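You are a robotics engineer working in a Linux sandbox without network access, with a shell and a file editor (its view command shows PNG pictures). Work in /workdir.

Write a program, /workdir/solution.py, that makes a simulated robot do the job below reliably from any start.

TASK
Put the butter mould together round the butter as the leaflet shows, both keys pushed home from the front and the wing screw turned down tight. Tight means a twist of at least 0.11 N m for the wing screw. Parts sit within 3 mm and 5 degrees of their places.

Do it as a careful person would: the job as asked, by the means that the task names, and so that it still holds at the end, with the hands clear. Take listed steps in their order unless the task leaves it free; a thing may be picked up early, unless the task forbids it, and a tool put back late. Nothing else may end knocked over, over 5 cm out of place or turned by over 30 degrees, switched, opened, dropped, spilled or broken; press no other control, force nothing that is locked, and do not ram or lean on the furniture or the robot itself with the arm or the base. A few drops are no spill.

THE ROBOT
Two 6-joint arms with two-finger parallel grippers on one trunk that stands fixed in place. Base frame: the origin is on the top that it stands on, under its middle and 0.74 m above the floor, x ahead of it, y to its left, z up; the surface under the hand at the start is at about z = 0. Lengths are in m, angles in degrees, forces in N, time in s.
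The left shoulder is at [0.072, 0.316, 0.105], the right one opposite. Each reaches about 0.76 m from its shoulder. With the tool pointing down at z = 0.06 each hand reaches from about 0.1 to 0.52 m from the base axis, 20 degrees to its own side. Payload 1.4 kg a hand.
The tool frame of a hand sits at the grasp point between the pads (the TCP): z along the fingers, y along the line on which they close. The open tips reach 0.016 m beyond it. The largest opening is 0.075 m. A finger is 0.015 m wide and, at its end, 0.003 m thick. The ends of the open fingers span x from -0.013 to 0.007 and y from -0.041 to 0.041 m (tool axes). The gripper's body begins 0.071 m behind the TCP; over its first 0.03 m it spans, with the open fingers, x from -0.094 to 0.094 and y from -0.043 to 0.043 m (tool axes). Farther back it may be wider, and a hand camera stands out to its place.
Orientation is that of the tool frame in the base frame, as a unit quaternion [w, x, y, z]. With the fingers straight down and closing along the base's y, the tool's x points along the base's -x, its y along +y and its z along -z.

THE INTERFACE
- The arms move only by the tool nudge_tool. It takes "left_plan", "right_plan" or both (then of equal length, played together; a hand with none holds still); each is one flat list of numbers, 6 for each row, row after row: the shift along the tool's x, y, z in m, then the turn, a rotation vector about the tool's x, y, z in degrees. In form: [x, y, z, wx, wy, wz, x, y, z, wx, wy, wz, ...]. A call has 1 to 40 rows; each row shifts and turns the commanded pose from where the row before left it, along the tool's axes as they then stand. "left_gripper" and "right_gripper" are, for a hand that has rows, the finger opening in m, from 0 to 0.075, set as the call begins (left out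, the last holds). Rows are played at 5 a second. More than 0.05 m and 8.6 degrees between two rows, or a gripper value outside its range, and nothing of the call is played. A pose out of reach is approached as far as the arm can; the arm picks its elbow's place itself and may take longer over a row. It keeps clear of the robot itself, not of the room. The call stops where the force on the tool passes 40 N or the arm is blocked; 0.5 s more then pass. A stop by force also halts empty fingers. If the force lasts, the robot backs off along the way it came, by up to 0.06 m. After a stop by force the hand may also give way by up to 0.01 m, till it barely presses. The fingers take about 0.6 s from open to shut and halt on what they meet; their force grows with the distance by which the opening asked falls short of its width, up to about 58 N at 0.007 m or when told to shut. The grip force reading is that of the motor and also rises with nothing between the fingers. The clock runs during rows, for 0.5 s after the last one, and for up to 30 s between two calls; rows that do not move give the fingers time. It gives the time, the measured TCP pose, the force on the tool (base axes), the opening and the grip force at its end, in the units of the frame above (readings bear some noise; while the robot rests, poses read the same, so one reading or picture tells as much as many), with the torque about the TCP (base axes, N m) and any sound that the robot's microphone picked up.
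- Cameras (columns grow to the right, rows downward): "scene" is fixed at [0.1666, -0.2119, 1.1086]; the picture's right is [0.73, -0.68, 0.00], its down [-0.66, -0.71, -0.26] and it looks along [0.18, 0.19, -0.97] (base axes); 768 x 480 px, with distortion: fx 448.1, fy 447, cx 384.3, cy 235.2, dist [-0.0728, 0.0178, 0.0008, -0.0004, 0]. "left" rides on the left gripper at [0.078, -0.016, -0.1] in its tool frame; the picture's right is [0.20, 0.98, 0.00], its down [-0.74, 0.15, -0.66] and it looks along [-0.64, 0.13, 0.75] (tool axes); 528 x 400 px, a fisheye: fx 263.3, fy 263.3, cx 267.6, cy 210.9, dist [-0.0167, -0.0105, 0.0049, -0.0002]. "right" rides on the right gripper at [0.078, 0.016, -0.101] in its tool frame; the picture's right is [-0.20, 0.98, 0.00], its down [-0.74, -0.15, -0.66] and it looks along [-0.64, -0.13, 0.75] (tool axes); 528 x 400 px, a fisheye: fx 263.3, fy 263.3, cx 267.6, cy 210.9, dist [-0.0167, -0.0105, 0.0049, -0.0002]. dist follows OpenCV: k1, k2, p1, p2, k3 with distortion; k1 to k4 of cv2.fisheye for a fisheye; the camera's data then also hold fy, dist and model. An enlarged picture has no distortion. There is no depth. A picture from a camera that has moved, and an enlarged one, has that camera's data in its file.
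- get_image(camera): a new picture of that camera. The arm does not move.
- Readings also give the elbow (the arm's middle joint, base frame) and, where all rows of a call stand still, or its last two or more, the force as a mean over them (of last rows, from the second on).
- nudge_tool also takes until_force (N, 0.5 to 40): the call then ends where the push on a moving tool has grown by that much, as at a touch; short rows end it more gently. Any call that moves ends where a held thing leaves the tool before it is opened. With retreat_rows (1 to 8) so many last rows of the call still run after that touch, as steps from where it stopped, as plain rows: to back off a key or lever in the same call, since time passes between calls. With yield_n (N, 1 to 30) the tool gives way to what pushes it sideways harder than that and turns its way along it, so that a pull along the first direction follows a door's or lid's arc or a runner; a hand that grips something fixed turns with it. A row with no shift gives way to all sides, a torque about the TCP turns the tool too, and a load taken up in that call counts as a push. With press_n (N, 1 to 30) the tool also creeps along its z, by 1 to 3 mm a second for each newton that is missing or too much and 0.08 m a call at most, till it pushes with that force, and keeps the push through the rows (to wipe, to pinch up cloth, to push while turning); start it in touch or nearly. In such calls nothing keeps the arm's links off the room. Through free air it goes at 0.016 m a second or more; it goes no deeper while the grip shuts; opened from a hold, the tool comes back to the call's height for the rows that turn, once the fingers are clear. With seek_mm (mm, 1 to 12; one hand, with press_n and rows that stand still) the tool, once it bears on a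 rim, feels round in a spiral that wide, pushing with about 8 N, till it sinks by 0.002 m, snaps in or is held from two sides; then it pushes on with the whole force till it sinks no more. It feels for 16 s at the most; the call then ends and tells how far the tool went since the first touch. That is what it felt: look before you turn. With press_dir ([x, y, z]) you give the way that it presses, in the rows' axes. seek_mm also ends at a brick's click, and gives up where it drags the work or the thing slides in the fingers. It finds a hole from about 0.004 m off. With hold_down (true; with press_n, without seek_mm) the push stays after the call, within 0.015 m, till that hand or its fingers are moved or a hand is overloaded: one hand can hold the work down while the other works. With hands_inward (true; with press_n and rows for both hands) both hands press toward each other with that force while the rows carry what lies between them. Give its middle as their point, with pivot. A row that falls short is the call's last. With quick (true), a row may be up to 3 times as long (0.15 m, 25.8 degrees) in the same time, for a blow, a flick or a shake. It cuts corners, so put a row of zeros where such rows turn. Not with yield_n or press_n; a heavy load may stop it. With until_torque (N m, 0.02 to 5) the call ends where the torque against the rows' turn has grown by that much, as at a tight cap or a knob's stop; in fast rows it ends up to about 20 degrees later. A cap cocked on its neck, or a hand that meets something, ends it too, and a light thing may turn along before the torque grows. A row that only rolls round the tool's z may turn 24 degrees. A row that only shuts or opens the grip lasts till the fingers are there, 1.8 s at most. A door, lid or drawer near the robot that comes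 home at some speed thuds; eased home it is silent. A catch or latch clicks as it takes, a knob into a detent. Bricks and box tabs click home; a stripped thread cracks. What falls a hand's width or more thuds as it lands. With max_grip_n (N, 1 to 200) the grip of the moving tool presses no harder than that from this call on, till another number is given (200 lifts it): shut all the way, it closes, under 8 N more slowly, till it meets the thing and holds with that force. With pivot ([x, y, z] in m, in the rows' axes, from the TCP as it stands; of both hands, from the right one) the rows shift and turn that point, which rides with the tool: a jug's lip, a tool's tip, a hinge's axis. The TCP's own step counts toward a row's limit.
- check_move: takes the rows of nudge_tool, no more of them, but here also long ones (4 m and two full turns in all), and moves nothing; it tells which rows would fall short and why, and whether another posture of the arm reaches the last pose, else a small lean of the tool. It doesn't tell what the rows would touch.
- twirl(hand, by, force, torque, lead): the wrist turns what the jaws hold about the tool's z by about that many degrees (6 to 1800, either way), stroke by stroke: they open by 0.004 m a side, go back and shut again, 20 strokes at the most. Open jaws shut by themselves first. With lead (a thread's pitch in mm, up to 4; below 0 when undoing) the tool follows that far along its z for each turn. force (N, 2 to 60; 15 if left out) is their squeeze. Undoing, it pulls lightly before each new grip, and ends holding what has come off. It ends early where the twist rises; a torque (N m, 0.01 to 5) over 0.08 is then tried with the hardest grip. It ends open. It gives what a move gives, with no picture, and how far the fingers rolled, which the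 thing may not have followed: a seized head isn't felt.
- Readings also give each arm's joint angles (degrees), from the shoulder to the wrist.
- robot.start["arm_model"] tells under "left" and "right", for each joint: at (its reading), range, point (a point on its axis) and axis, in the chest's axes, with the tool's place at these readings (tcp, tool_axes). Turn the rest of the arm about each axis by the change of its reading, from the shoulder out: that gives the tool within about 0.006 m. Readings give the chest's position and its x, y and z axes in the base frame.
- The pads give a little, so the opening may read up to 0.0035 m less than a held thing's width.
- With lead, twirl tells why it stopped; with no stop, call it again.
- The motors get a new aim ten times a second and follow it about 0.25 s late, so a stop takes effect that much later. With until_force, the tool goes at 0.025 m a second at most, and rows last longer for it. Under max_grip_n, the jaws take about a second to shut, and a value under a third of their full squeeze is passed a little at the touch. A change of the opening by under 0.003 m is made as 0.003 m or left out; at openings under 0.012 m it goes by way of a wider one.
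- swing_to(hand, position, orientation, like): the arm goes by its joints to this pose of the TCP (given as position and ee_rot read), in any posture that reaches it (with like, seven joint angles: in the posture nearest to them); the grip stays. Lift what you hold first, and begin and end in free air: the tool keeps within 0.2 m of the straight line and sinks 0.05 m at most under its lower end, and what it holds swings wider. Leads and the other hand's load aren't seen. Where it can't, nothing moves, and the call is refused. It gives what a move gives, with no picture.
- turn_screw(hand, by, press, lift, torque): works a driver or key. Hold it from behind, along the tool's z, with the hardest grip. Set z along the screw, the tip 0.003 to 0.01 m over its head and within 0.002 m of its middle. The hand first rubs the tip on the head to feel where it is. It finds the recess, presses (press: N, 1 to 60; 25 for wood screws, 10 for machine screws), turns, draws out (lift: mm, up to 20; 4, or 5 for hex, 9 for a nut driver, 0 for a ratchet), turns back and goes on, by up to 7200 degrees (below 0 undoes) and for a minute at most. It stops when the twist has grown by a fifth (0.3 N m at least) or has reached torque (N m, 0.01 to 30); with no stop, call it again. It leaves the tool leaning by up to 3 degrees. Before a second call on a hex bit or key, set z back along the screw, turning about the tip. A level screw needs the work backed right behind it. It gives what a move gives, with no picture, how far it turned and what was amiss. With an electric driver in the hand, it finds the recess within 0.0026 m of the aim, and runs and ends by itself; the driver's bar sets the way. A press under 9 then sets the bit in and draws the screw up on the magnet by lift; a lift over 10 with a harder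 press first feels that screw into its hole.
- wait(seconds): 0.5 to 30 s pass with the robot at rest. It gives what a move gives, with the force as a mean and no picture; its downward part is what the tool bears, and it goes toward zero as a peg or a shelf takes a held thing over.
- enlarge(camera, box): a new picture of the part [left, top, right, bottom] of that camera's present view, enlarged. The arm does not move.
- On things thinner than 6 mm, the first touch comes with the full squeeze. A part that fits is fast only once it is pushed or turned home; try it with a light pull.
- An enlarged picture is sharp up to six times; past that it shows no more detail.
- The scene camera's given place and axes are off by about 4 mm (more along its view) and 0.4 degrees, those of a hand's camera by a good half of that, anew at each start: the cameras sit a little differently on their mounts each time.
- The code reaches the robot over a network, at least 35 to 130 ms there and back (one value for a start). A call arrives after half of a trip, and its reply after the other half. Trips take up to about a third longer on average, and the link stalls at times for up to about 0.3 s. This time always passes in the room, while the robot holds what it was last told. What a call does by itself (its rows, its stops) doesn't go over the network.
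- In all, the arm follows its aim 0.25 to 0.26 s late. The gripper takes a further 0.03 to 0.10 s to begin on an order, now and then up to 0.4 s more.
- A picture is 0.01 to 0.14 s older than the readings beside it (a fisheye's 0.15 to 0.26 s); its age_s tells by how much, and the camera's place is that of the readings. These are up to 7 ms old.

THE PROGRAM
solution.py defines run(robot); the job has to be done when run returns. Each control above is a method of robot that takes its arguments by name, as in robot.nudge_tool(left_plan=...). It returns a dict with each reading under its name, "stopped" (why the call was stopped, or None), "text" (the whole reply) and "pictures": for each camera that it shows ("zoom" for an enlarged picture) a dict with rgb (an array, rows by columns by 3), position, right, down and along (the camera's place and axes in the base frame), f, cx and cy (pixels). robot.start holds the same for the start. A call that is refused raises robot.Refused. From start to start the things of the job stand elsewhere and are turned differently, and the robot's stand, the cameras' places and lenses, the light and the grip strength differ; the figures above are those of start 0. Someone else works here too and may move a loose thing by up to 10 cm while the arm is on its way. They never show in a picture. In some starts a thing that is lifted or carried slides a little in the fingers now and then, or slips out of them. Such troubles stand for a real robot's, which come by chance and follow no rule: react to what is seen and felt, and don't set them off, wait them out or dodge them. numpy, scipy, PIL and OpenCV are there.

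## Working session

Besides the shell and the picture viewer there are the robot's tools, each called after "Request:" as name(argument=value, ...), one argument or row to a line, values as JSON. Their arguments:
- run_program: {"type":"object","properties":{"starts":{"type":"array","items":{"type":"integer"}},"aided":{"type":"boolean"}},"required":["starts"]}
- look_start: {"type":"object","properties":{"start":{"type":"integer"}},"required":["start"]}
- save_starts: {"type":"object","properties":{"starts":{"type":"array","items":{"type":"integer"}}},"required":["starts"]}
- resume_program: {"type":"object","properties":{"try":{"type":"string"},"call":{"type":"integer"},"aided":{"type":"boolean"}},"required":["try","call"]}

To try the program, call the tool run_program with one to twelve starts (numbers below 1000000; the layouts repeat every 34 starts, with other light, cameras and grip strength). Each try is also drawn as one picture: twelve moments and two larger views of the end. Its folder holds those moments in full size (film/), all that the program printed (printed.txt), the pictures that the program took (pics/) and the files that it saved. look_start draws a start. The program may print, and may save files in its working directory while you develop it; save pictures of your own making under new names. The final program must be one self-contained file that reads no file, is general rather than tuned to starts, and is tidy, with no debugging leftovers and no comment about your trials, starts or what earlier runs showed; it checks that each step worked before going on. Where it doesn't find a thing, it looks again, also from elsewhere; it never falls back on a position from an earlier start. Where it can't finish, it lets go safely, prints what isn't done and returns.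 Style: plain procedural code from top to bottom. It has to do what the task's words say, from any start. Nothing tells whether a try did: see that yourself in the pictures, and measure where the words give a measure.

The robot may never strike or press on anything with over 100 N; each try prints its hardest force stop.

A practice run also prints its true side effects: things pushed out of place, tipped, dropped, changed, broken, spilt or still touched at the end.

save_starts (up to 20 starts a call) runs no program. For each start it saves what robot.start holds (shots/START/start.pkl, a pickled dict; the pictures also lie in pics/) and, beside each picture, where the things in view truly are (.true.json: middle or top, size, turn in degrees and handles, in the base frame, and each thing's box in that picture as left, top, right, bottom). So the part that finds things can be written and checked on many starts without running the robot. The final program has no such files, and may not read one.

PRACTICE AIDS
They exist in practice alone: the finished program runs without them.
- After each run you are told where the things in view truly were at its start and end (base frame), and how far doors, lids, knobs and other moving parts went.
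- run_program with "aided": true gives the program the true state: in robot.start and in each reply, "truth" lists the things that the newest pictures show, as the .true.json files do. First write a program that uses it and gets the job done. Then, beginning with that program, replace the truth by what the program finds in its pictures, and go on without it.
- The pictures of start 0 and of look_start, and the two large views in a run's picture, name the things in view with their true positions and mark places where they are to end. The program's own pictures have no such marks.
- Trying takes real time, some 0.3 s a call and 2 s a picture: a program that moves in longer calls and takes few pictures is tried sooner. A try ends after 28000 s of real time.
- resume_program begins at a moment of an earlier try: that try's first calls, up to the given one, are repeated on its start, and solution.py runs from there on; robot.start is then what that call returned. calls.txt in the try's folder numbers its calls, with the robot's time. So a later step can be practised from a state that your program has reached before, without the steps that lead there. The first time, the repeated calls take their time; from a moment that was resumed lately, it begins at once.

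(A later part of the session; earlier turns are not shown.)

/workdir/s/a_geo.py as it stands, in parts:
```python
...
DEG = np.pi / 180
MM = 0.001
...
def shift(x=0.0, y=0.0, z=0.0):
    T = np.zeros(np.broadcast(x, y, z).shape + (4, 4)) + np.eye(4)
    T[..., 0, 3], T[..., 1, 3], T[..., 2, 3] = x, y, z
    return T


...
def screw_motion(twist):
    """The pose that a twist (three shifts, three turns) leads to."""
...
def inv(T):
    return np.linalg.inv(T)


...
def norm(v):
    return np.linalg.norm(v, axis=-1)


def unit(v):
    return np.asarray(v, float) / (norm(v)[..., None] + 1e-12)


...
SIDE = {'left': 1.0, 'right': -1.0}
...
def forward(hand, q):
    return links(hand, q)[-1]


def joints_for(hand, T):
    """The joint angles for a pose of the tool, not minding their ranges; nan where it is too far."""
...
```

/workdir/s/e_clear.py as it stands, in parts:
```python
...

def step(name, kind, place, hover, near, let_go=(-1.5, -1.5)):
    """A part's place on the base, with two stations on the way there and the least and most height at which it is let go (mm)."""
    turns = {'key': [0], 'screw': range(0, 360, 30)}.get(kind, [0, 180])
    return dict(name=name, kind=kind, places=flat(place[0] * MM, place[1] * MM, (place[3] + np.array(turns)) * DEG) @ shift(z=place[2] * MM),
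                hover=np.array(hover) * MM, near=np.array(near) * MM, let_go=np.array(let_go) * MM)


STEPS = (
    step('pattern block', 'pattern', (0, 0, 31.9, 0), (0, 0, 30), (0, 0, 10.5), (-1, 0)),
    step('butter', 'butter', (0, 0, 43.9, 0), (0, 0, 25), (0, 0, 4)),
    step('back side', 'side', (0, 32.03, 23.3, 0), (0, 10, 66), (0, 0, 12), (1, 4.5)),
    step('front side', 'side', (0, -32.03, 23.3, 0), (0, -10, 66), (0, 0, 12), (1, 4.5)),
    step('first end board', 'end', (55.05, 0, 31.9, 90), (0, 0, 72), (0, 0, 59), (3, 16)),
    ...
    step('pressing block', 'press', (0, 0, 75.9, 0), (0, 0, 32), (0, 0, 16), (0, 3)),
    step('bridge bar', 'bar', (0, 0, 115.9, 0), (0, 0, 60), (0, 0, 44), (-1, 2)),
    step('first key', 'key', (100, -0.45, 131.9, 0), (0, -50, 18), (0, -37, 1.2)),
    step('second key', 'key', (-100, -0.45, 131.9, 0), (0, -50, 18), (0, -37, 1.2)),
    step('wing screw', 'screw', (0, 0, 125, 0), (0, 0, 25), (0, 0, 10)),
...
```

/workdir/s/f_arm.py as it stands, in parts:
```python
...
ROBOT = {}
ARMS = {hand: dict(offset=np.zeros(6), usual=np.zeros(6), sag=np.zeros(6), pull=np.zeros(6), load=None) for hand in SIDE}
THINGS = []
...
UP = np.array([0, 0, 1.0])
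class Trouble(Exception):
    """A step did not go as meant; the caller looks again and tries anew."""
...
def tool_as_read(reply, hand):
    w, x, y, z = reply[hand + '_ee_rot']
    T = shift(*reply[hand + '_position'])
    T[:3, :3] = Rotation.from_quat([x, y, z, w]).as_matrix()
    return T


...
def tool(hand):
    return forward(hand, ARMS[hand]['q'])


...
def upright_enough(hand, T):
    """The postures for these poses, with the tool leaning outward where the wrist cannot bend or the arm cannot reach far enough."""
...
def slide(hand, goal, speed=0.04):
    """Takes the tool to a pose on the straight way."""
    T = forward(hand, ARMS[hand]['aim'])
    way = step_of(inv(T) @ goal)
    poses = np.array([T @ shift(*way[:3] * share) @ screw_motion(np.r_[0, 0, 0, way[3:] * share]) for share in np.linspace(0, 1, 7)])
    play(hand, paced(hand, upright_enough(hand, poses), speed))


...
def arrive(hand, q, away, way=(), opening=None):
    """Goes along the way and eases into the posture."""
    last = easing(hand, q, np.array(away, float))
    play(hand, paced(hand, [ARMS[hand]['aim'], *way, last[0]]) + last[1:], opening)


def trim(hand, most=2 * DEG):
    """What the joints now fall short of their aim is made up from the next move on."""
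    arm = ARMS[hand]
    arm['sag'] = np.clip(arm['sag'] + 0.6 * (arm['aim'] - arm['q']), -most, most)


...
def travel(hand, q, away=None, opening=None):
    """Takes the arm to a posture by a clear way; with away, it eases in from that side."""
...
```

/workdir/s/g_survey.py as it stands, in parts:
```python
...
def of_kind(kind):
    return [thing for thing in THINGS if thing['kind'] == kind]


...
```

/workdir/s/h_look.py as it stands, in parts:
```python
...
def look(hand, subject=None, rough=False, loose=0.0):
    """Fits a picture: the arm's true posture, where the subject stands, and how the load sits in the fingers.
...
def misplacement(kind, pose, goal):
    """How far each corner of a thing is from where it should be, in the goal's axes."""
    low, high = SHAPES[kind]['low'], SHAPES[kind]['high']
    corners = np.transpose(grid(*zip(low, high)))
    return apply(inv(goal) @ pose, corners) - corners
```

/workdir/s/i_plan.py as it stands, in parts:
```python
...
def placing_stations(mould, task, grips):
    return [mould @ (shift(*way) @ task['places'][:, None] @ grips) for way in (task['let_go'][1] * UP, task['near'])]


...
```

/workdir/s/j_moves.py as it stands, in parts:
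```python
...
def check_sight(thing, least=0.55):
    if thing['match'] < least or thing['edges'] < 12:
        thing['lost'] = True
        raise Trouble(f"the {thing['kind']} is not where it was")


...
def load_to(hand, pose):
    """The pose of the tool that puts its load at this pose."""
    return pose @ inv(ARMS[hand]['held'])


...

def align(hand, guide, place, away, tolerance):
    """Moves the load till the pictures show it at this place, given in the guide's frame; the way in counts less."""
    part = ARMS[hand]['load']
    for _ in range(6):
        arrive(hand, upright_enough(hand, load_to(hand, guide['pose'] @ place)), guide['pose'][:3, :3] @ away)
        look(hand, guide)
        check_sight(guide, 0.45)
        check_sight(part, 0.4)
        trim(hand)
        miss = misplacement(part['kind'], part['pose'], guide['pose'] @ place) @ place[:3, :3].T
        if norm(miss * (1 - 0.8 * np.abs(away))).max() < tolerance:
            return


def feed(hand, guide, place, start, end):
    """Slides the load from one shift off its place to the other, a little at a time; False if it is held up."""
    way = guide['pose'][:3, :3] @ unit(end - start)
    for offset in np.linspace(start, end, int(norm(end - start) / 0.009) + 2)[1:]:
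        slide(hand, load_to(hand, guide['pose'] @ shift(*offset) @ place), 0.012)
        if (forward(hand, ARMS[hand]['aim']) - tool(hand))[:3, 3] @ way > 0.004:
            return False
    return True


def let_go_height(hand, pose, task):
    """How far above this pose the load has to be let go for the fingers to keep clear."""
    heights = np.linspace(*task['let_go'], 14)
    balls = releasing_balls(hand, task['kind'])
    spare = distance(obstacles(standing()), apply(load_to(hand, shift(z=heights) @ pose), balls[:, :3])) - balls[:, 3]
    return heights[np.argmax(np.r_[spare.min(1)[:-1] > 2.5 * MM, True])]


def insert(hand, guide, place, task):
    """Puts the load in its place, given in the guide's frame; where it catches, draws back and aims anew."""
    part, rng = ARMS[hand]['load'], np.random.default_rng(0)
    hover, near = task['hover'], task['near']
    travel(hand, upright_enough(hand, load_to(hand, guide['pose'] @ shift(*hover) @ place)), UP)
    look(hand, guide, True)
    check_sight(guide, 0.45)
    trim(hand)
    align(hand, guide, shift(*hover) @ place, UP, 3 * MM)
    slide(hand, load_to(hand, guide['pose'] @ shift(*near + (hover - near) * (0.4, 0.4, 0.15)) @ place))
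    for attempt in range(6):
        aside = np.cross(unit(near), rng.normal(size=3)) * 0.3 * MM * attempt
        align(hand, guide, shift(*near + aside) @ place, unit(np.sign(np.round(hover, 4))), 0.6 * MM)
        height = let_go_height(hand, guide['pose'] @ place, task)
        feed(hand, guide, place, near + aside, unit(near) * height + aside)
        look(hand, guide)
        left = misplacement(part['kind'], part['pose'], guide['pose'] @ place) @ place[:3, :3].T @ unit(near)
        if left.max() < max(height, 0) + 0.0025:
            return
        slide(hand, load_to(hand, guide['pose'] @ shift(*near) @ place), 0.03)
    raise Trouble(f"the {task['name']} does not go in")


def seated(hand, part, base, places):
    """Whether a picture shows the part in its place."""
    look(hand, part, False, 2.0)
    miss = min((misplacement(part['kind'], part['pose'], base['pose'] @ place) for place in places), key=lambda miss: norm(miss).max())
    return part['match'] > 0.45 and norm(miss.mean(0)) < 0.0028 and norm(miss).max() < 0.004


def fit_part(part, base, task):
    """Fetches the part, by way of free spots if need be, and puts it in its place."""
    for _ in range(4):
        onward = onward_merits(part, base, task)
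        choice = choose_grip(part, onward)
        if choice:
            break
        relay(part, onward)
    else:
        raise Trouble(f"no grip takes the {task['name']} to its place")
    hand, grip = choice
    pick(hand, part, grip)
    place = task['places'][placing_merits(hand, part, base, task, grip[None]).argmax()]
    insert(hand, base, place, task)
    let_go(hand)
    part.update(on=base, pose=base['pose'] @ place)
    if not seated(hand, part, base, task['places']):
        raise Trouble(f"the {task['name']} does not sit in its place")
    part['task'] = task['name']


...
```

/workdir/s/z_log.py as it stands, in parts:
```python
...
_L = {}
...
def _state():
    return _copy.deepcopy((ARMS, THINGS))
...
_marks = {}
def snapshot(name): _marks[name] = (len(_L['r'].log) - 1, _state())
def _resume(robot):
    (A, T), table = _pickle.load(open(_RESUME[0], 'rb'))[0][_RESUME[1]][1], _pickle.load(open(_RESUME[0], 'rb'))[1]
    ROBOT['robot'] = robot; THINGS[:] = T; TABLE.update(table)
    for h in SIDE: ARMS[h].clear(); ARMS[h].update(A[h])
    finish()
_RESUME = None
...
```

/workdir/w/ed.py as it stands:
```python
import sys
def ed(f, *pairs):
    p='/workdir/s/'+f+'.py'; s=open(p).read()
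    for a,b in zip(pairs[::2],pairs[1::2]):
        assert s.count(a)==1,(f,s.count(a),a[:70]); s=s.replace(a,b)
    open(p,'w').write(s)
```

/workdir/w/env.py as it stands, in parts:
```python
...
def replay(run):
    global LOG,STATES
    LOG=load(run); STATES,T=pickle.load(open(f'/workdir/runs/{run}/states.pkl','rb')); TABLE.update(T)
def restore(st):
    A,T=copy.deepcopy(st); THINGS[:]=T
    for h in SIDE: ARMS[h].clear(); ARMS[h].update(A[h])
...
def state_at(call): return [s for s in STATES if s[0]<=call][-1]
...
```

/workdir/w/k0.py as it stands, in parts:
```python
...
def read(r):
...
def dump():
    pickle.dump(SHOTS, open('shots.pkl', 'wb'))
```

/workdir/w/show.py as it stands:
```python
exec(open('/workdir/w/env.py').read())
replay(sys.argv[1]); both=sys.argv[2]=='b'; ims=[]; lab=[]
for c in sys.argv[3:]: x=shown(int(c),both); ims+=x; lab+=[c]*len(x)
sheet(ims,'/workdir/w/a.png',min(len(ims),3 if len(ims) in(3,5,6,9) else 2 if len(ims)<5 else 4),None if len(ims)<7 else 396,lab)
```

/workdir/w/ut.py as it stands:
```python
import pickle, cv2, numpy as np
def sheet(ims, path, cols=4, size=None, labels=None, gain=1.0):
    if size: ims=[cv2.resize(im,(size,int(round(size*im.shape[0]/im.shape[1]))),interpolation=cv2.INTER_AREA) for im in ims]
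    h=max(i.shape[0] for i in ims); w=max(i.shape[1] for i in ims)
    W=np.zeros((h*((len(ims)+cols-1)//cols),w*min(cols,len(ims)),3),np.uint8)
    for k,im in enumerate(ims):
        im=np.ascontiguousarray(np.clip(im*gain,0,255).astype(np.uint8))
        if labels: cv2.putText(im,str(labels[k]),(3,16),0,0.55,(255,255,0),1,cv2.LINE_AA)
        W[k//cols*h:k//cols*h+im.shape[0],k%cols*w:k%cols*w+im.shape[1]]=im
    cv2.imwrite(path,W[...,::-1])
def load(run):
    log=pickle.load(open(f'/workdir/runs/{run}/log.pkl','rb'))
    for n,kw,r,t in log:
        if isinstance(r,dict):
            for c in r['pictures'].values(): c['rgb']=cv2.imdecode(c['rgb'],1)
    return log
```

View /workdir/w/a.png

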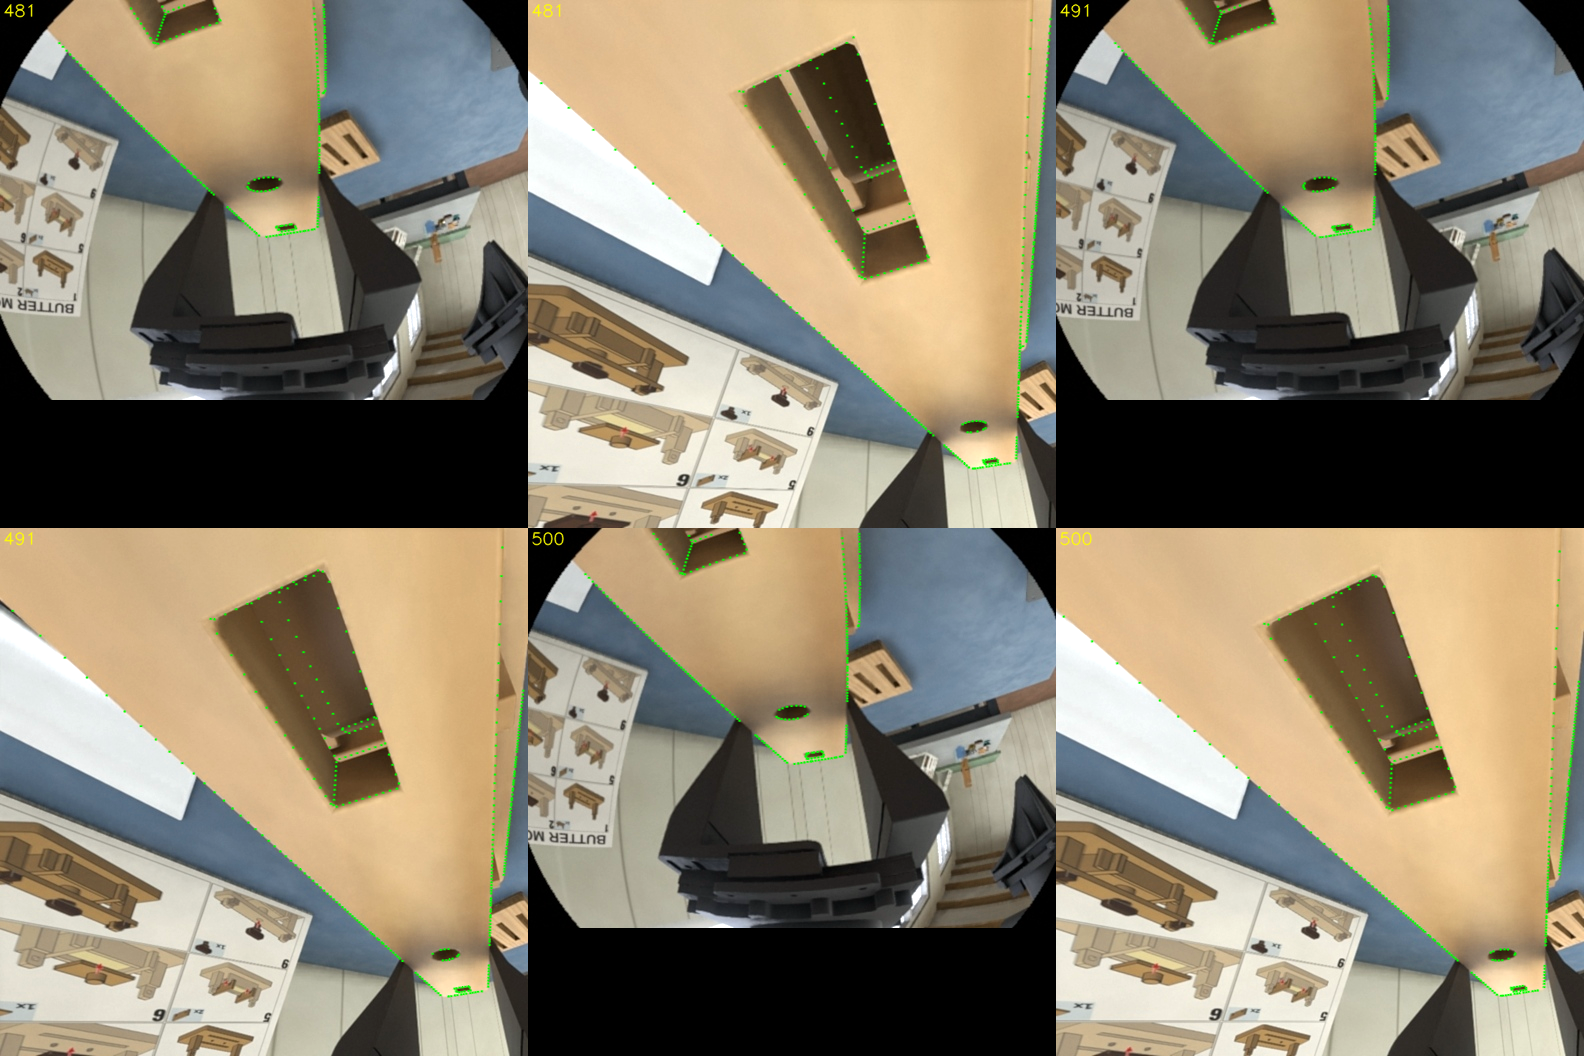

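```bash
cd /workdir
cat > w/e1.py <<'E'
exec(open('/workdir/w/ed.py').read())
ed('s/e_clear.py',
'''def step(name, kind, place, hover, near, let_go=(-1.5, -1.5)):
    """A part's place on the base, with two stations on the way there and the least and most height at which it is let go (mm)."""
''','''def step(name, kind, place, hover, near, let_go=(-1.5, -1.5), beside=0, bear=0):
    """A part's place on the base, with two stations on the way there and the least and most height at which it is let go (mm).

    A part that hides its place is aimed from beside it; one that slides in level bears down on its way."""
''',
"let_go=np.array(let_go) * MM)","let_go=np.array(let_go) * MM, beside=beside * MM, bear=bear * MM)",
"(0, 0, 60), (0, 0, 44), (-1, 2)),","(0, 0, 60), (0, 0, 45), (-1, 2), beside=45),",
"(100, -0.45, 131.9, 0), (0, -50, 18), (0, -37, 1.2)),","(100, -0.45, 131.9, 0), (0, -50, 18), (0, -38, 2), bear=1.5),",
"(-100, -0.45, 131.9, 0), (0, -50, 18), (0, -37, 1.2)),","(-100, -0.45, 131.9, 0), (0, -50, 18), (0, -38, 2), bear=1.5),")
s=open('/workdir/s/j_moves.py').read()
a=s.index('def align('); b=s.index('def let_go_height')
s=s[:a]+'''def align(hand, guide, place, away, tolerance, looking=True):
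    """Moves the load till the pictures, else the readings, show it at this place, given in the guide's frame; the way in counts less."""
    part = ARMS[hand]['load']
    for _ in range(6):
        arrive(hand, upright_enough(hand, load_to(hand, guide['pose'] @ place)), guide['pose'][:3, :3] @ away)
        if looking:
            look(hand, guide)
            check_sight(guide, 0.45)
            check_sight(part, 0.4)
        trim(hand)
        if norm(load_miss(hand, guide, place) * (1 - 0.8 * np.abs(away))).max() < tolerance:
            return


def load_miss(hand, guide, place):
    """How far each corner of the load is from this place, in the guide's axes."""
    return misplacement(ARMS[hand]['load']['kind'], tool(hand) @ ARMS[hand]['held'], guide['pose'] @ place) @ place[:3, :3].T


def feed(hand, guide, place, start, end):
    """Slides the load from one shift off its place to the other, a little at a time; False if it is held up."""
    way = guide['pose'][:3, :3] @ unit(end - start)
    for offset in np.linspace(start, end, int(norm(end - start) / 0.009) + 2):
        slide(hand, load_to(hand, guide['pose'] @ shift(*offset) @ place), 0.012)
        if (forward(hand, ARMS[hand]['aim']) - tool(hand))[:3, 3] @ way > 0.004:
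            return False
    return True


'''+s[b:]
a=s.index('def insert('); b=s.index('def fit_part')
s=s[:a]+'''def insert(hand, guide, place, task):
    """Puts the load in its place, given in the guide's frame; where it catches, draws back and aims anew."""
    rng = np.random.default_rng(0)
    hover, near, away = task['hover'], task['near'], unit(np.sign(task['hover']))
    way_out = np.eye(3)[np.abs(near).argmax()] * np.sign(near)
    beside = task['beside'] * SIDE[hand] * (place @ inv(ARMS[hand]['held']))[:3, 1]
    travel(hand, upright_enough(hand, load_to(hand, guide['pose'] @ shift(*hover + beside) @ place)), UP)
    look(hand, guide, True)
    check_sight(guide, 0.45)
    trim(hand)
    align(hand, guide, shift(*hover + beside) @ place, UP, 3 * MM)
    slide(hand, load_to(hand, guide['pose'] @ shift(*near + beside + (hover - near) * (0.4, 0.4, 0.15)) @ place))
    for attempt in range(6):
        aside = np.cross(way_out, rng.normal(size=3)) * 0.3 * MM * attempt
        if task['beside']:
            align(hand, guide, shift(*near + beside) @ place, away, 1.2 * MM)
        align(hand, guide, shift(*near + aside) @ place, away, 0.6 * MM, not task['beside'])
        height, line = let_go_height(hand, guide['pose'] @ place, task), aside - task['bear'] * UP
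        feed(hand, guide, place, way_out * (near @ way_out) + line, way_out * height + line)
        if (load_miss(hand, guide, place) @ way_out).max() < height + 0.012:
            look(hand, guide)
            if (load_miss(hand, guide, place) @ way_out).max() < max(height, 0) + 0.0025:
                return
        slide(hand, load_to(hand, guide['pose'] @ shift(*near) @ place), 0.03)
    raise Trouble(f"the {task['name']} does not go in")


def seated(hand, part, base, places):
    """Whether a picture shows the part in its place."""
    look(hand, part, False, 2.0)
    miss = min((misplacement(part['kind'], part['pose'], base['pose'] @ place) for place in places), key=lambda miss: norm(miss).max())
    return part['match'] > 0.45 and norm(miss).max() < 0.005


'''+s[b:]
s=s.replace("""    part['task'] = task['name']
""","""    part.update(task=task['name'], pose=base['pose'] @ place)
""")
open('/workdir/s/j_moves.py','w').write(s)
E
python3 w/e1.py; cat > w/x1.py <<'E'
_f = finish
def finish():
    p = of_kind('press')[0]; b = of_kind('base')[0]
    p.update(task='pressing block', pose=b['pose'] @ STEPS[6]['places'][0])
    _f()
E
./mk resume 018_start3 end w/x1.py; tail -3 runs/018_start3/calls.txt | cut -c1-200
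```

```text
call 389
387 479.4 s nudge_tool
388 479.6 s get_image
389 479.7 s enlargeTraceback (most recent call last):
  File "/workdir/w/e1.py", line 2, in <module>
    ed('s/e_clear.py',
    ~~^^^^^^^^^^^^^^^^
    '''def step(name, kind, place, hover, near, let_go=(-1.5, -1.5)):
    ^^^^^^^^^^^^^^^^^^^^^^^^^^^^^^^^^^^^^^^^^^^^^^^^^^^^^^^^^^^^^^^^^
    ...<8 lines>...
    "(100, -0.45, 131.9, 0), (0, -50, 18), (0, -37, 1.2)),","(100, -0.45, 131.9, 0), (0, -50, 18), (0, -38, 2), bear=1.5),",
    ^^^^^^^^^^^^^^^^^^^^^^^^^^^^^^^^^^^^^^^^^^^^^^^^^^^^^^^^^^^^^^^^^^^^^^^^^^^^^^^^^^^^^^^^^^^^^^^^^^^^^^^^^^^^^^^^^^^^^^^^
    "(-100, -0.45, 131.9, 0), (0, -50, 18), (0, -37, 1.2)),","(-100, -0.45, 131.9, 0), (0, -50, 18), (0, -38, 2), bear=1.5),")
    ^^^^^^^^^^^^^^^^^^^^^^^^^^^^^^^^^^^^^^^^^^^^^^^^^^^^^^^^^^^^^^^^^^^^^^^^^^^^^^^^^^^^^^^^^^^^^^^^^^^^^^^^^^^^^^^^^^^^^^^^^^
  File "<string>", line 3, in ed
FileNotFoundError: [Errno 2] No such file or directory: '/workdir/s/s/e_clear.py.py'
```

```bash
cd /workdir && cat w/ed.py; sed -i "s#ed('s/e_clear.py'#ed('e_clear'#" w/e1.py && python3 w/e1.py && ./mk resume 018_start3 end w/x1.py
```

```text
import sys
def ed(f, *pairs):
    p='/workdir/s/'+f+'.py'; s=open(p).read()
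    for a,b in zip(pairs[::2],pairs[1::2]):
        assert s.count(a)==1,(f,s.count(a),a[:70]); s=s.replace(a,b)
    open(p,'w').write(s)
call 389
```

Request:
resume_program(
  try="018_start3",
  call=389,
)

```text
start 3: the program ran to its end; ended at 638 s after 155 calls; force stops 0; side effects: mould key0 is still touched; picture: runs/019_start3/film.png
truly, at the start (base frame, m): mould base middle [0.427, 0.103, 0.078], turned -163.0 degrees; pattern block middle [0.514, -0.143, 0.006], turned -89.0 degrees; block of butter middle [0.339, -0.143, 0.021], turned 94.0 degrees; pressing block middle [0.441, -0.317, 0.017], turned 161.0 degrees; long side middle [0.452, 0.367, 0.037], turned -84.0 degrees; end board middle [0.372, 0.359, 0.033], turned -84.0 degrees; wooden key middle [0.182, -0.159, 0.009], turned -92.0 degrees; long side middle [0.491, 0.371, 0.037], turned -84.0 degrees; end board middle [0.412, 0.363, 0.033], turned -84.0 degrees; wooden key middle [0.318, -0.362, 0.009], turned 80.0 degrees; bridge bar middle [0.137, 0.028, 0.008], turned -69.0 degrees; wing screw middle [0.533, 0.376, 0.032], turned -84.0 degrees; drying block middle [0.453, 0.367, 0.01], turned -84.0 degrees; butter slab middle [0.348, -0.097, 0.003], turned -88.0 degrees; leaflet middle [0.697, -0.275, 0.133], turned -91.0 degrees
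truly, at the end (base frame, m): mould base middle [0.276, 0.142, 0.078], turned 109.0 degrees; block of butter middle [0.275, 0.142, 0.06], turned -71.0 degrees; pressing block middle [0.277, 0.143, 0.093], turned -71.0 degrees; long side middle [0.246, 0.132, 0.056], turned 109.0 degrees; end board middle [0.258, 0.194, 0.06], turned -161.0 degrees; wooden key middle [0.279, 0.25, 0.141], turned 109.0 degrees; end board middle [0.294, 0.09, 0.06], turned 19.0 degrees; wooden key middle [0.318, -0.362, 0.009], turned 80.0 degrees; bridge bar middle [0.276, 0.142, 0.125], turned -71.0 degrees; wing screw middle [0.533, 0.376, 0.032], turned -84.0 degrees; drying block middle [0.453, 0.367, 0.01], turned -84.0 degrees; butter slab middle [0.348, -0.097, 0.003], turned -88.0 degrees
CRASH Trouble('the first key does not go in') | run:1716 > _resume:1709 > finish:1728 > finish:1621 > fit_part:1567 > insert:1544
calls 156 real s 298 cpu 7
```

```bash
cd /workdir && ./tr 019_start3 75
```

```text
 0 STEP bridge bar
 0 pick left bar (126.0,32.1,0.0,-68.5) grip [0. 0. 18.] tilt -8 lean 0
 4 l bar m0.92/410 shift [-2.4 -3.9 -5.]
 7 l bar m0.93/414 shift [0.2 -0.9 -0.3]
 9 gap 53.4
 13 l | load m0.91/419 slip [0.7 0.2 -0.2] [0. -0.1 -0.]
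 13 insert bridge bar
 16 l base m0.83/195 shift [-2.8 -3.2 -1.9] | load m0.86/417 off [-0. 47.2 53.7] [-0.4 0.9 -0.1]
 19 l base m0.85/202 shift [0.1 0.3 0.2] | load m0.85/416 off [0.9 44.5 59.5] [-0. 0. 0.1]
 23 l base m0.84/183 shift [0.4 0.2 -0.3] | load m0.86/414 off [1.2 43.4 44.2] [-0.4 -0.2 -0.]
 26 l base m0.81/183 shift [-0.6 -0.9 -0.1] | load m0.86/416 off [-0.8 45.5 44.9] [0.1 0. -0.]
 34 feed True [0.2 0.8 -2.]
 36 l base m0.80/256 shift [-0.5 -0.5 -0.1] | load m0.89/335 off [0.4 0. 1.] [0.4 -0.1 -0.]
 41 l bar m0.85/341 shift [-0.4 0.8 -0.4] at (-0.7,0.1,116.1,180.0)
 41 STEP first key
 41 pick left key (170.9,-155.2,0.0,-93.3) grip [0. -18. 19.] tilt -15 lean 0
 44 l key m0.72/381 shift [-7.1 4.8 -8.9]
 47 l key m0.73/409 shift [-0.9 -0.4 1.4]
 50 l key m0.74/411 shift [-0.9 -0.6 0.2]
 52 gap 13.2
 56 l | load m0.68/357 slip [0.1 3.1 2.1] [1.2 -0.1 -0.]
 56 insert first key
 60 l base m0.51/101 shift [1.7 0.9 -0.2] | load m0.71/356 off [-3.5 -51.7 16.6] [0.1 0.2 -0.5]
 63 l base m0.56/109 shift [-0.5 0.1 -1.1] | load m0.72/356 off [-0.6 -49.2 16.6] [0. -0.1 0.1]
 67 l base m0.65/215 shift [-0.3 0.3 -0.4] | load m0.70/287 off [0.6 -39.2 2.] [0.2 0.2 0.]
 70 l base m0.65/217 shift [0. 0.8 -0.2] | load m0.68/283 off [-0.4 -38.2 1.9] [0.4 0.1 -0.1]
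 72 feed False [-3.8 -1.8 -4.6]
 76 l base m0.66/220 shift [0.5 0.2 -0.3] | load m0.70/283 off [-0.1 -38.6 2.1] [-0.1 0.3 0.4]
 78 feed False [-4. -2.4 -4.3]
 82 l base m0.68/223 shift [-0.4 0.7 -0.] | load m0.70/277 off [-1.1 -37.7 2.4] [0.2 0.2 -0.4]
 85 l base m0.65/218 shift [0.9 0.5 -0.3] | load m0.67/283 off [1.3 -38.2 2.6] [-0.3 0.1 0.4]
 88 l base m0.66/211 shift [0.1 -0.3 -0.8] | load m0.70/287 off [1.2 -38.6 3.] [0. -0.4 -0.2]
 91 l base m0.66/213 shift [-0.1 0.4 -0.1] | load m0.68/283 off [0.5 -38.6 2.5] [0.1 -0.2 0.1]
 94 feed False [-4.2 -2.2 -3.8]
 98 l base m0.67/220 shift [0. 0.2 -0.6] | load m0.70/280 off [0.3 -38.2 1.9] [-0.1 0.2 -0.2]
 101 l base m0.68/222 shift [0.5 0.2 -0.2] | load m0.68/278 off [0.6 -37.8 1.8] [-0.1 -0.1 0.1]
 104 l base m0.67/222 shift [0.1 0.4 -0.2] | load m0.70/278 off [2. -38.3 1.8] [-0. -0.1 -0.1]
 107 l base m0.66/224 shift [-0.3 0.2 0.3] | load m0.69/277 off [-0.8 -38.2 1.8] [-0.2 -0.2 -0.1]
 110 l base m0.66/225 shift [0.1 0.6 -0.2] | load m0.69/278 off [-0.1 -38.3 1.7] [-0. 0.3 -0.2]
 112 feed False [-6.5 -2.8 -6.1]
 116 l base m0.69/226 shift [0.6 0.5 -0.1] | load m0.71/278 off [0.3 -38.3 2.3] [-0.9 0.8 0.1]
 119 l base m0.67/220 shift [-0.5 0.8 0.6] | load m0.70/281 off [0.3 -39.1 1.7] [-0.4 0.5 0.1]
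 122 l base m0.65/222 shift [-0.5 0.8 0.4] | load m0.70/280 off [0.3 -39.1 1.5] [0. 0.6 0.]
 125 l base m0.68/219 shift [-0.1 0.2 -0.5] | load m0.71/280 off [0.2 -39.3 1.1] [-0.3 0.3 -0.]
 128 l base m0.67/222 shift [0.2 0.4 -0.2] | load m0.70/278 off [0.3 -39.1 1.4] [-0.5 0.4 0.1]
 131 l base m0.69/222 shift [-0.1 0.4 0.2] | load m0.70/278 off [0.2 -39.3 1.] [-0.1 0.3 -0.]
 133 feed False [-7.6 -2.3 -3.6]
 137 l base m0.65/227 shift [0.5 0.3 -0.7] | load m0.68/269 off [0.4 -38.3 -1.] [0.3 -0.1 -0.1]
 140 l base m0.68/231 shift [0.5 -0. -0.5] | load m0.68/269 off [0.5 -38.4 -0.7] [0.3 0. -0.1]
 143 l base m0.68/231 shift [-0. 0.1 -0.2] | load m0.68/266 off [0.4 -38.3 -0.5] [-0.4 -0.1 -0.2]
 146 l base m0.67/231 shift [-0.2 0.9 0.2] | load m0.68/269 off [0.5 -38.4 -0.7] [0.6 -0.1 0.]
 149 l base m0.67/226 shift [-0.1 -0. -0.8] | load m0.68/269 off [1.2 -38.4 -0.7] [0.2 -0.2 0.]
 152 l base m0.68/233 shift [-0.1 -0.4 -0.7] | load m0.67/269 off [1.6 -38. -0.3] [0.4 -0.6 -0.1]
 154 feed False [-3.8 -3.1 -3.6]
 155 TROUBLE insert the first key does not go in
```

```bash
cd /workdir && python3 w/show.py 019_start3 b 70 76 152 && python3 - <<'E'
exec(open('/workdir/w/env.py').read())
log=load('019_start3')
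for n in range(68,76):
    name,kw,r,t=log[n]
    if name=='nudge_tool':
        print(n,len(kw['left_plan'])//6, np.array(r['left_position'])*1e3, r['left_wrist_force'], r['left_joint angles'])
E
```

```text
68 7 [301.7 249.9 156.1] [1.6, -0.3, 3.0] [9.7, -13.2, 0.0, 108.8, 66.8, 94.9, 31.6]
71 2 [301.3 250.2 156.6] [3.4, 0.4, 5.0] [9.8, -14.1, 0.0, 109.5, 66.2, 95.3, 31.8]
72 4 [297.4 249.  157.4] [3.4, 1.1, 5.5] [10.8, -15.5, 0.0, 110.5, 65.9, 96.2, 32.8]
73 2 [299.5 250.4 155.6] [-3.1, -1.1, -3.1] [9.8, -13.3, 0.0, 109.0, 67.2, 95.1, 31.6]
74 7 [301.7 250.  156.4] [2.1, 0.4, 2.4] [9.8, -13.5, 0.0, 109.0, 66.6, 95.3, 32.0]
```

View /workdir/w/a.png

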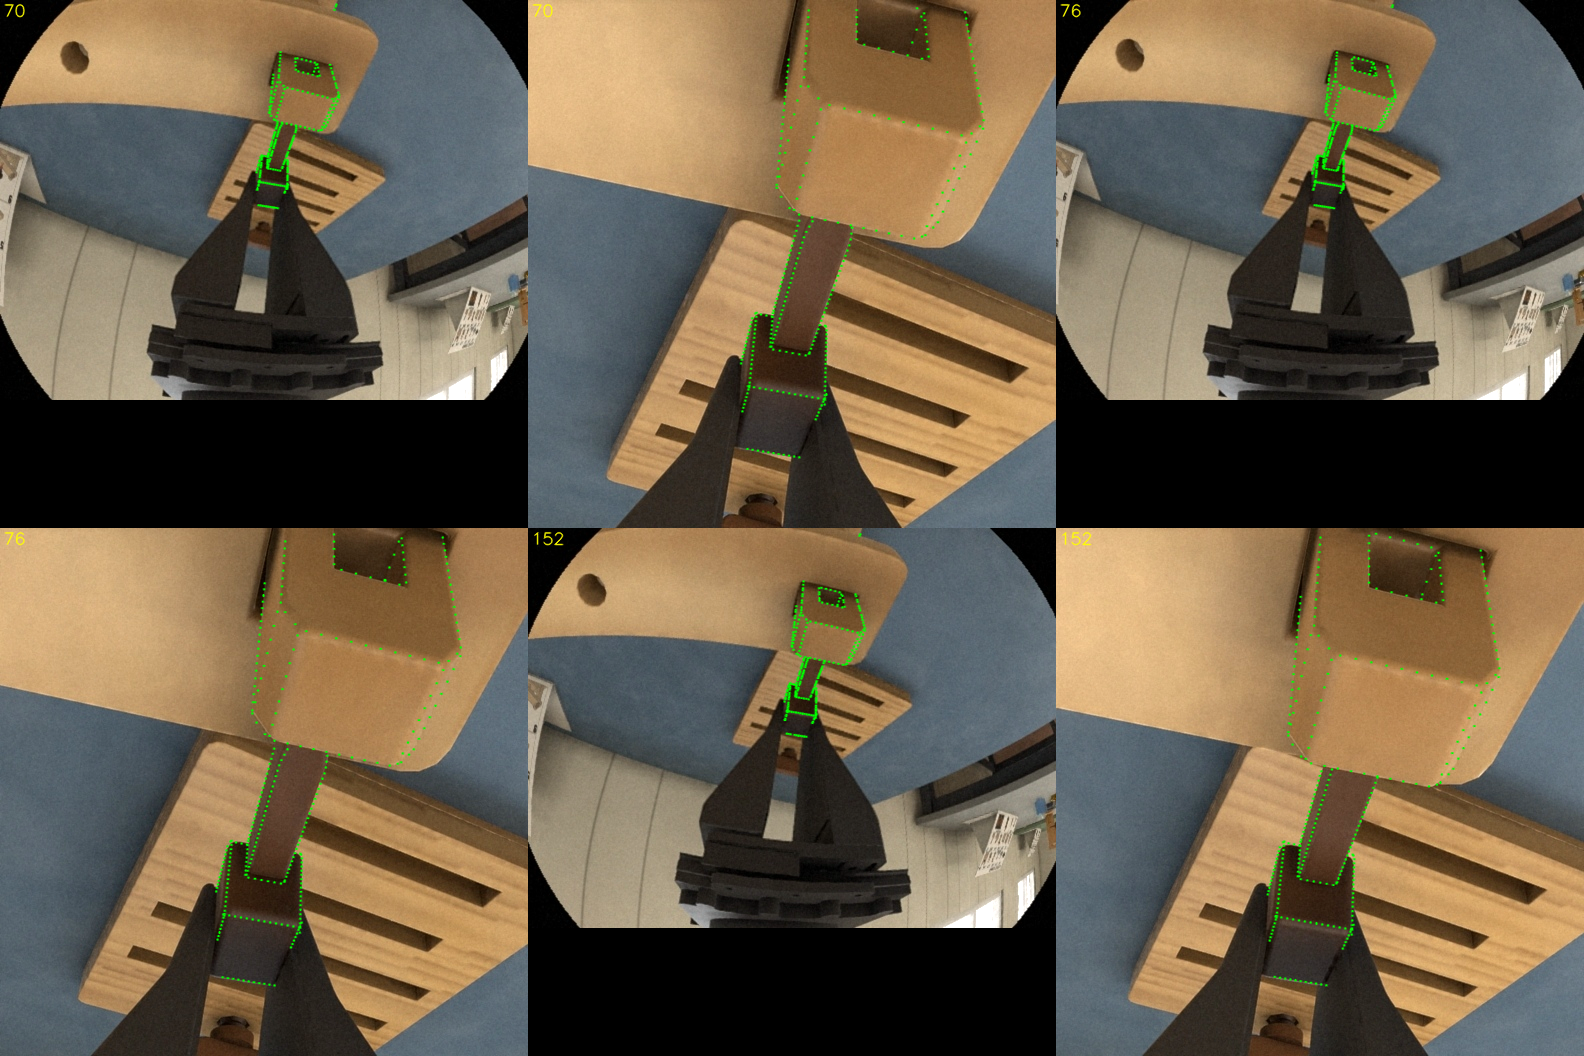

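```bash
cd /workdir && cat > w/cj.py <<'E'
exec(open('/workdir/w/env.py').read())
replay(sys.argv[1]); a,b=int(sys.argv[2]),int(sys.argv[3])
n,before,k,hand,_,_,after=state_at(a); restore(after); arm=ARMS[hand]; C=arm['command']
print('aim',(arm['aim']-arm['offset'])/DEG,'sag',arm['sag']/DEG,'pull',arm['pull']); print('cmd',joints_for(hand,C)/DEG,'read',(arm['q']-arm['offset'])/DEG)
for m in range(n,b+1):
    name,kw,r,t=LOG[m]
    if name=='nudge_tool' and hand+'_plan' in kw:
        for row in np.reshape(kw[hand+'_plan'],(-1,6)): C=C@shift(*row[:3])@screw_motion(np.r_[0,0,0,row[3:]*DEG])
        T=tool_as_read(r,hand); qc,qr=joints_for(hand,C),joints_for(hand,T)
        print(m,'read',qr/DEG,'cmd-read',(qc-qr)/DEG,'dpos',np.round((C-T)[:3,3]/MM,1),'pos',T[:3,3]/MM,'F',r[hand+'_wrist_force'])
E
python3 w/cj.py 019_start3 70 82
```

```text
aim [ -9.69 -13.54  19.19  66.5   -4.94 -31.64] sag [ 0.24  0.33 -0.43  0.39 -0.09  0.23] pull [-1. -1.  1. -1.  1. -1.]
cmd [ -9.7  -13.91  19.35  66.29  -4.59 -31.86] read [ -9.73 -13.2   18.88  66.74  -4.92 -31.61]
71 read [ -9.78 -14.03  19.44  66.21  -5.16 -31.74] cmd-read [-0.12 -0.15  0.87 -0.71 -0.7  -0.34] dpos [ 0.1  1.3 -3.3] pos [301.3 250.2 156.6] F [3.4, 0.4, 5.0]
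72 read [-10.78 -15.57  20.49  65.94  -6.21 -32.81] cmd-read [-0.15 -0.06  0.86  1.3   0.1  -0.28] dpos [-8.6  0.6 -5. ] pos [297.4 249.  157.4] F [3.4, 1.1, 5.5]
73 read [ -9.8  -13.19  18.83  67.33  -5.11 -31.56] cmd-read [ 0.4   0.5  -0.59  0.15  0.15  0.38] dpos [2.1 1.2 0.9] pos [299.5 250.4 155.6] F [-3.1, -1.1, -3.1]
74 read [ -9.84 -13.48  18.99  66.64  -5.27 -32.04] cmd-read [-0.08 -0.59  0.42 -0.35  0.3  -0.07] dpos [-0.8 -1.2  0.5] pos [301.7 250.  156.4] F [2.1, 0.4, 2.4]
77 read [-10.13 -14.18  19.57  66.05  -5.72 -32.02] cmd-read [-0.03  0.03  0.69 -0.45 -0.05  0.01] dpos [-0.6  0.1 -3.3] pos [301.5 250.1 156.6] F [3.2, -0.4, 6.4]
78 read [-10.89 -15.48  20.44  65.92  -6.3  -32.56] cmd-read [-0.31 -0.1   0.85  1.41  0.03 -0.45] dpos [-9.1  0.1 -4.9] pos [297.6 248.9 157.3] F [3.9, 0.6, 5.3]
79 read [-10.02 -13.1   18.79  67.36  -5.36 -31.52] cmd-read [ 0.38  0.44 -0.59  0.21  0.25  0.44] dpos [1.7 0.9 1.1] pos [299.5 250.2 155.4] F [-5.5, 0.7, -3.0]
80 read [ -9.94 -13.34  18.82  66.83  -5.02 -31.59] cmd-read [-0.11 -0.75  0.42 -0.29 -0.06 -0.3 ] dpos [-0.9 -0.3  1. ] pos [301.3 249.2 156.6] F [-0.1, 0.3, 0.7]
```

```bash
cd /workdir && cat > w/e1.py <<'E'
exec(open('/workdir/w/ed.py').read())
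ed('e_clear',
"(100, -0.45, 131.9, 0), (0, -50, 18), (0, -38, 2), bear=1.5),","(100, -0.45, 131.9, 0), (0, -56, 18), (0, -45, 3), (-4, -4), bear=4),",
"(-100, -0.45, 131.9, 0), (0, -50, 18), (0, -38, 2), bear=1.5),","(-100, -0.45, 131.9, 0), (0, -56, 18), (0, -45, 3), (-4, -4), bear=4),")
ed('j_moves', "def feed(hand, guide, place, start, end):","def feed(hand, guide, place, start, end, lag):",
"/ 0.009) + 2):","/ 0.009) + 2)[1:]:", "@ way > 0.004:","@ way > lag:",
"way_out * height + line)","way_out * height + line, 0.004 + task['bear'])")
E
python3 w/e1.py && ./mk resume 019_start3 'first key'
```

```text
call 41
```

```bash
cd /workdir && head -3 runs/019_start3/calls.txt; wc -l runs/019_start3/calls.txt; sed -n '428,433p' runs/019_start3/calls.txt
```

```text
1 1.6 s nudge_tool
2 3.3 s nudge_tool
3 5.1 s nudge_tool
544 runs/019_start3/calls.txt
428 528.7 s nudge_tool
429 528.8 s get_image
430 528.9 s enlarge
431 535.4 s nudge_tool
432 535.5 s get_image
433 535.7 s enlarge
```

```bash
cd /workdir && python3 - <<'E'
exec(open('/workdir/w/ed.py').read())
ed('z_log', "def snapshot(name): _marks[name] = (len(_L['r'].log) - 1, _state())", "def snapshot(name): _marks[name] = (len(_L['r'].log) - 1 + _L.get('first', 0), _state())",
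"    ROBOT['robot'] = robot; THINGS[:] = T;", "    _L['first'] = _pickle.load(open(_RESUME[0], 'rb'))[0][_RESUME[1]][0]\n    ROBOT['robot'] = robot; THINGS[:] = T;")
import pickle
m,T=pickle.load(open('runs/019_start3/marks.pkl','rb'))
pickle.dump(({k:(v[0]+389,v[1]) for k,v in m.items()},T),open('runs/019_start3/marks.pkl','wb'))
E
./mk resume 019_start3 'first key'
```

```text
call 430
```

Request:
resume_program(
  try="019_start3",
  call=430,
)

```text
start 3: the program ran to its end; ended at 529 s after 0 calls; force stops 0; side effects: none; picture: runs/020_start3/film.png
truly, at the start (base frame, m): mould base middle [0.427, 0.103, 0.078], turned -163.0 degrees; pattern block middle [0.514, -0.143, 0.006], turned -89.0 degrees; block of butter middle [0.339, -0.143, 0.021], turned 94.0 degrees; pressing block middle [0.441, -0.317, 0.017], turned 161.0 degrees; long side middle [0.452, 0.367, 0.037], turned -84.0 degrees; end board middle [0.372, 0.359, 0.033], turned -84.0 degrees; wooden key middle [0.182, -0.159, 0.009], turned -92.0 degrees; long side middle [0.491, 0.371, 0.037], turned -84.0 degrees; end board middle [0.412, 0.363, 0.033], turned -84.0 degrees; wooden key middle [0.318, -0.362, 0.009], turned 80.0 degrees; bridge bar middle [0.137, 0.028, 0.008], turned -69.0 degrees; wing screw middle [0.533, 0.376, 0.032], turned -84.0 degrees; drying block middle [0.453, 0.367, 0.01], turned -84.0 degrees; butter slab middle [0.348, -0.097, 0.003], turned -88.0 degrees; leaflet middle [0.697, -0.275, 0.133], turned -91.0 degrees
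truly, at the end (base frame, m): mould base middle [0.276, 0.142, 0.078], turned 109.0 degrees; pressing block middle [0.277, 0.143, 0.093], turned -71.0 degrees; long side middle [0.246, 0.132, 0.056], turned 109.0 degrees; end board middle [0.258, 0.194, 0.06], turned -161.0 degrees; wooden key middle [0.182, -0.159, 0.009], turned -92.0 degrees; long side middle [0.307, 0.153, 0.056], turned 109.0 degrees; end board middle [0.294, 0.09, 0.06], turned 19.0 degrees; wooden key middle [0.318, -0.362, 0.009], turned 80.0 degrees; bridge bar middle [0.276, 0.142, 0.125], turned -71.0 degrees; wing screw middle [0.533, 0.376, 0.032], turned -84.0 degrees; butter slab middle [0.348, -0.097, 0.003], turned -88.0 degrees; drying block middle [0.453, 0.367, 0.01], turned -84.0 degrees
CRASH Trouble('no hand can take the key to a free spot') | run:1717 > _resume:1710 > finish:1621 > fit_part:1561 > relay:1476 > choose_relay:1295
calls 1 real s 0 cpu 1
```

```bash
cd /workdir && python3 - <<'E'
exec(open('/workdir/w/ed.py').read())
ed('i_plan', "(task['let_go'][1] * UP, task['near'])", "(max(task['let_go'][1], 0) * UP, task['near'])")
E
./mk resume 019_start3 'first key'
```

```text
call 430
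```

Request:
resume_program(
  try="019_start3",
  call=430,
)

```text
start 3: the program ran to its end; ended at 645 s after 107 calls; force stops 0; side effects: mould key0 is still touched; picture: runs/021_start3/film.png
truly, at the start (base frame, m): mould base middle [0.427, 0.103, 0.078], turned -163.0 degrees; pattern block middle [0.514, -0.143, 0.006], turned -89.0 degrees; block of butter middle [0.339, -0.143, 0.021], turned 94.0 degrees; pressing block middle [0.441, -0.317, 0.017], turned 161.0 degrees; long side middle [0.452, 0.367, 0.037], turned -84.0 degrees; end board middle [0.372, 0.359, 0.033], turned -84.0 degrees; wooden key middle [0.182, -0.159, 0.009], turned -92.0 degrees; long side middle [0.491, 0.371, 0.037], turned -84.0 degrees; end board middle [0.412, 0.363, 0.033], turned -84.0 degrees; wooden key middle [0.318, -0.362, 0.009], turned 80.0 degrees; bridge bar middle [0.137, 0.028, 0.008], turned -69.0 degrees; wing screw middle [0.533, 0.376, 0.032], turned -84.0 degrees; drying block middle [0.453, 0.367, 0.01], turned -84.0 degrees; butter slab middle [0.348, -0.097, 0.003], turned -88.0 degrees; leaflet middle [0.697, -0.275, 0.133], turned -91.0 degrees
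truly, at the end (base frame, m): mould base middle [0.276, 0.142, 0.078], turned 109.0 degrees; block of butter middle [0.275, 0.142, 0.06], turned -71.0 degrees; pressing block middle [0.277, 0.143, 0.093], turned -71.0 degrees; long side middle [0.246, 0.132, 0.056], turned 109.0 degrees; end board middle [0.258, 0.194, 0.06], turned -161.0 degrees; wooden key middle [0.285, 0.251, 0.143], turned 109.0 degrees; end board middle [0.294, 0.09, 0.06], turned 19.0 degrees; wooden key middle [0.318, -0.362, 0.009], turned 80.0 degrees; bridge bar middle [0.276, 0.142, 0.125], turned -71.0 degrees; wing screw middle [0.533, 0.376, 0.032], turned -84.0 degrees; drying block middle [0.453, 0.367, 0.01], turned -84.0 degrees; butter slab middle [0.348, -0.097, 0.003], turned -88.0 degrees
CRASH Trouble('the first key does not go in') | run:1717 > _resume:1710 > finish:1621 > fit_part:1567 > insert:1544
calls 108 real s 200 cpu 4
```

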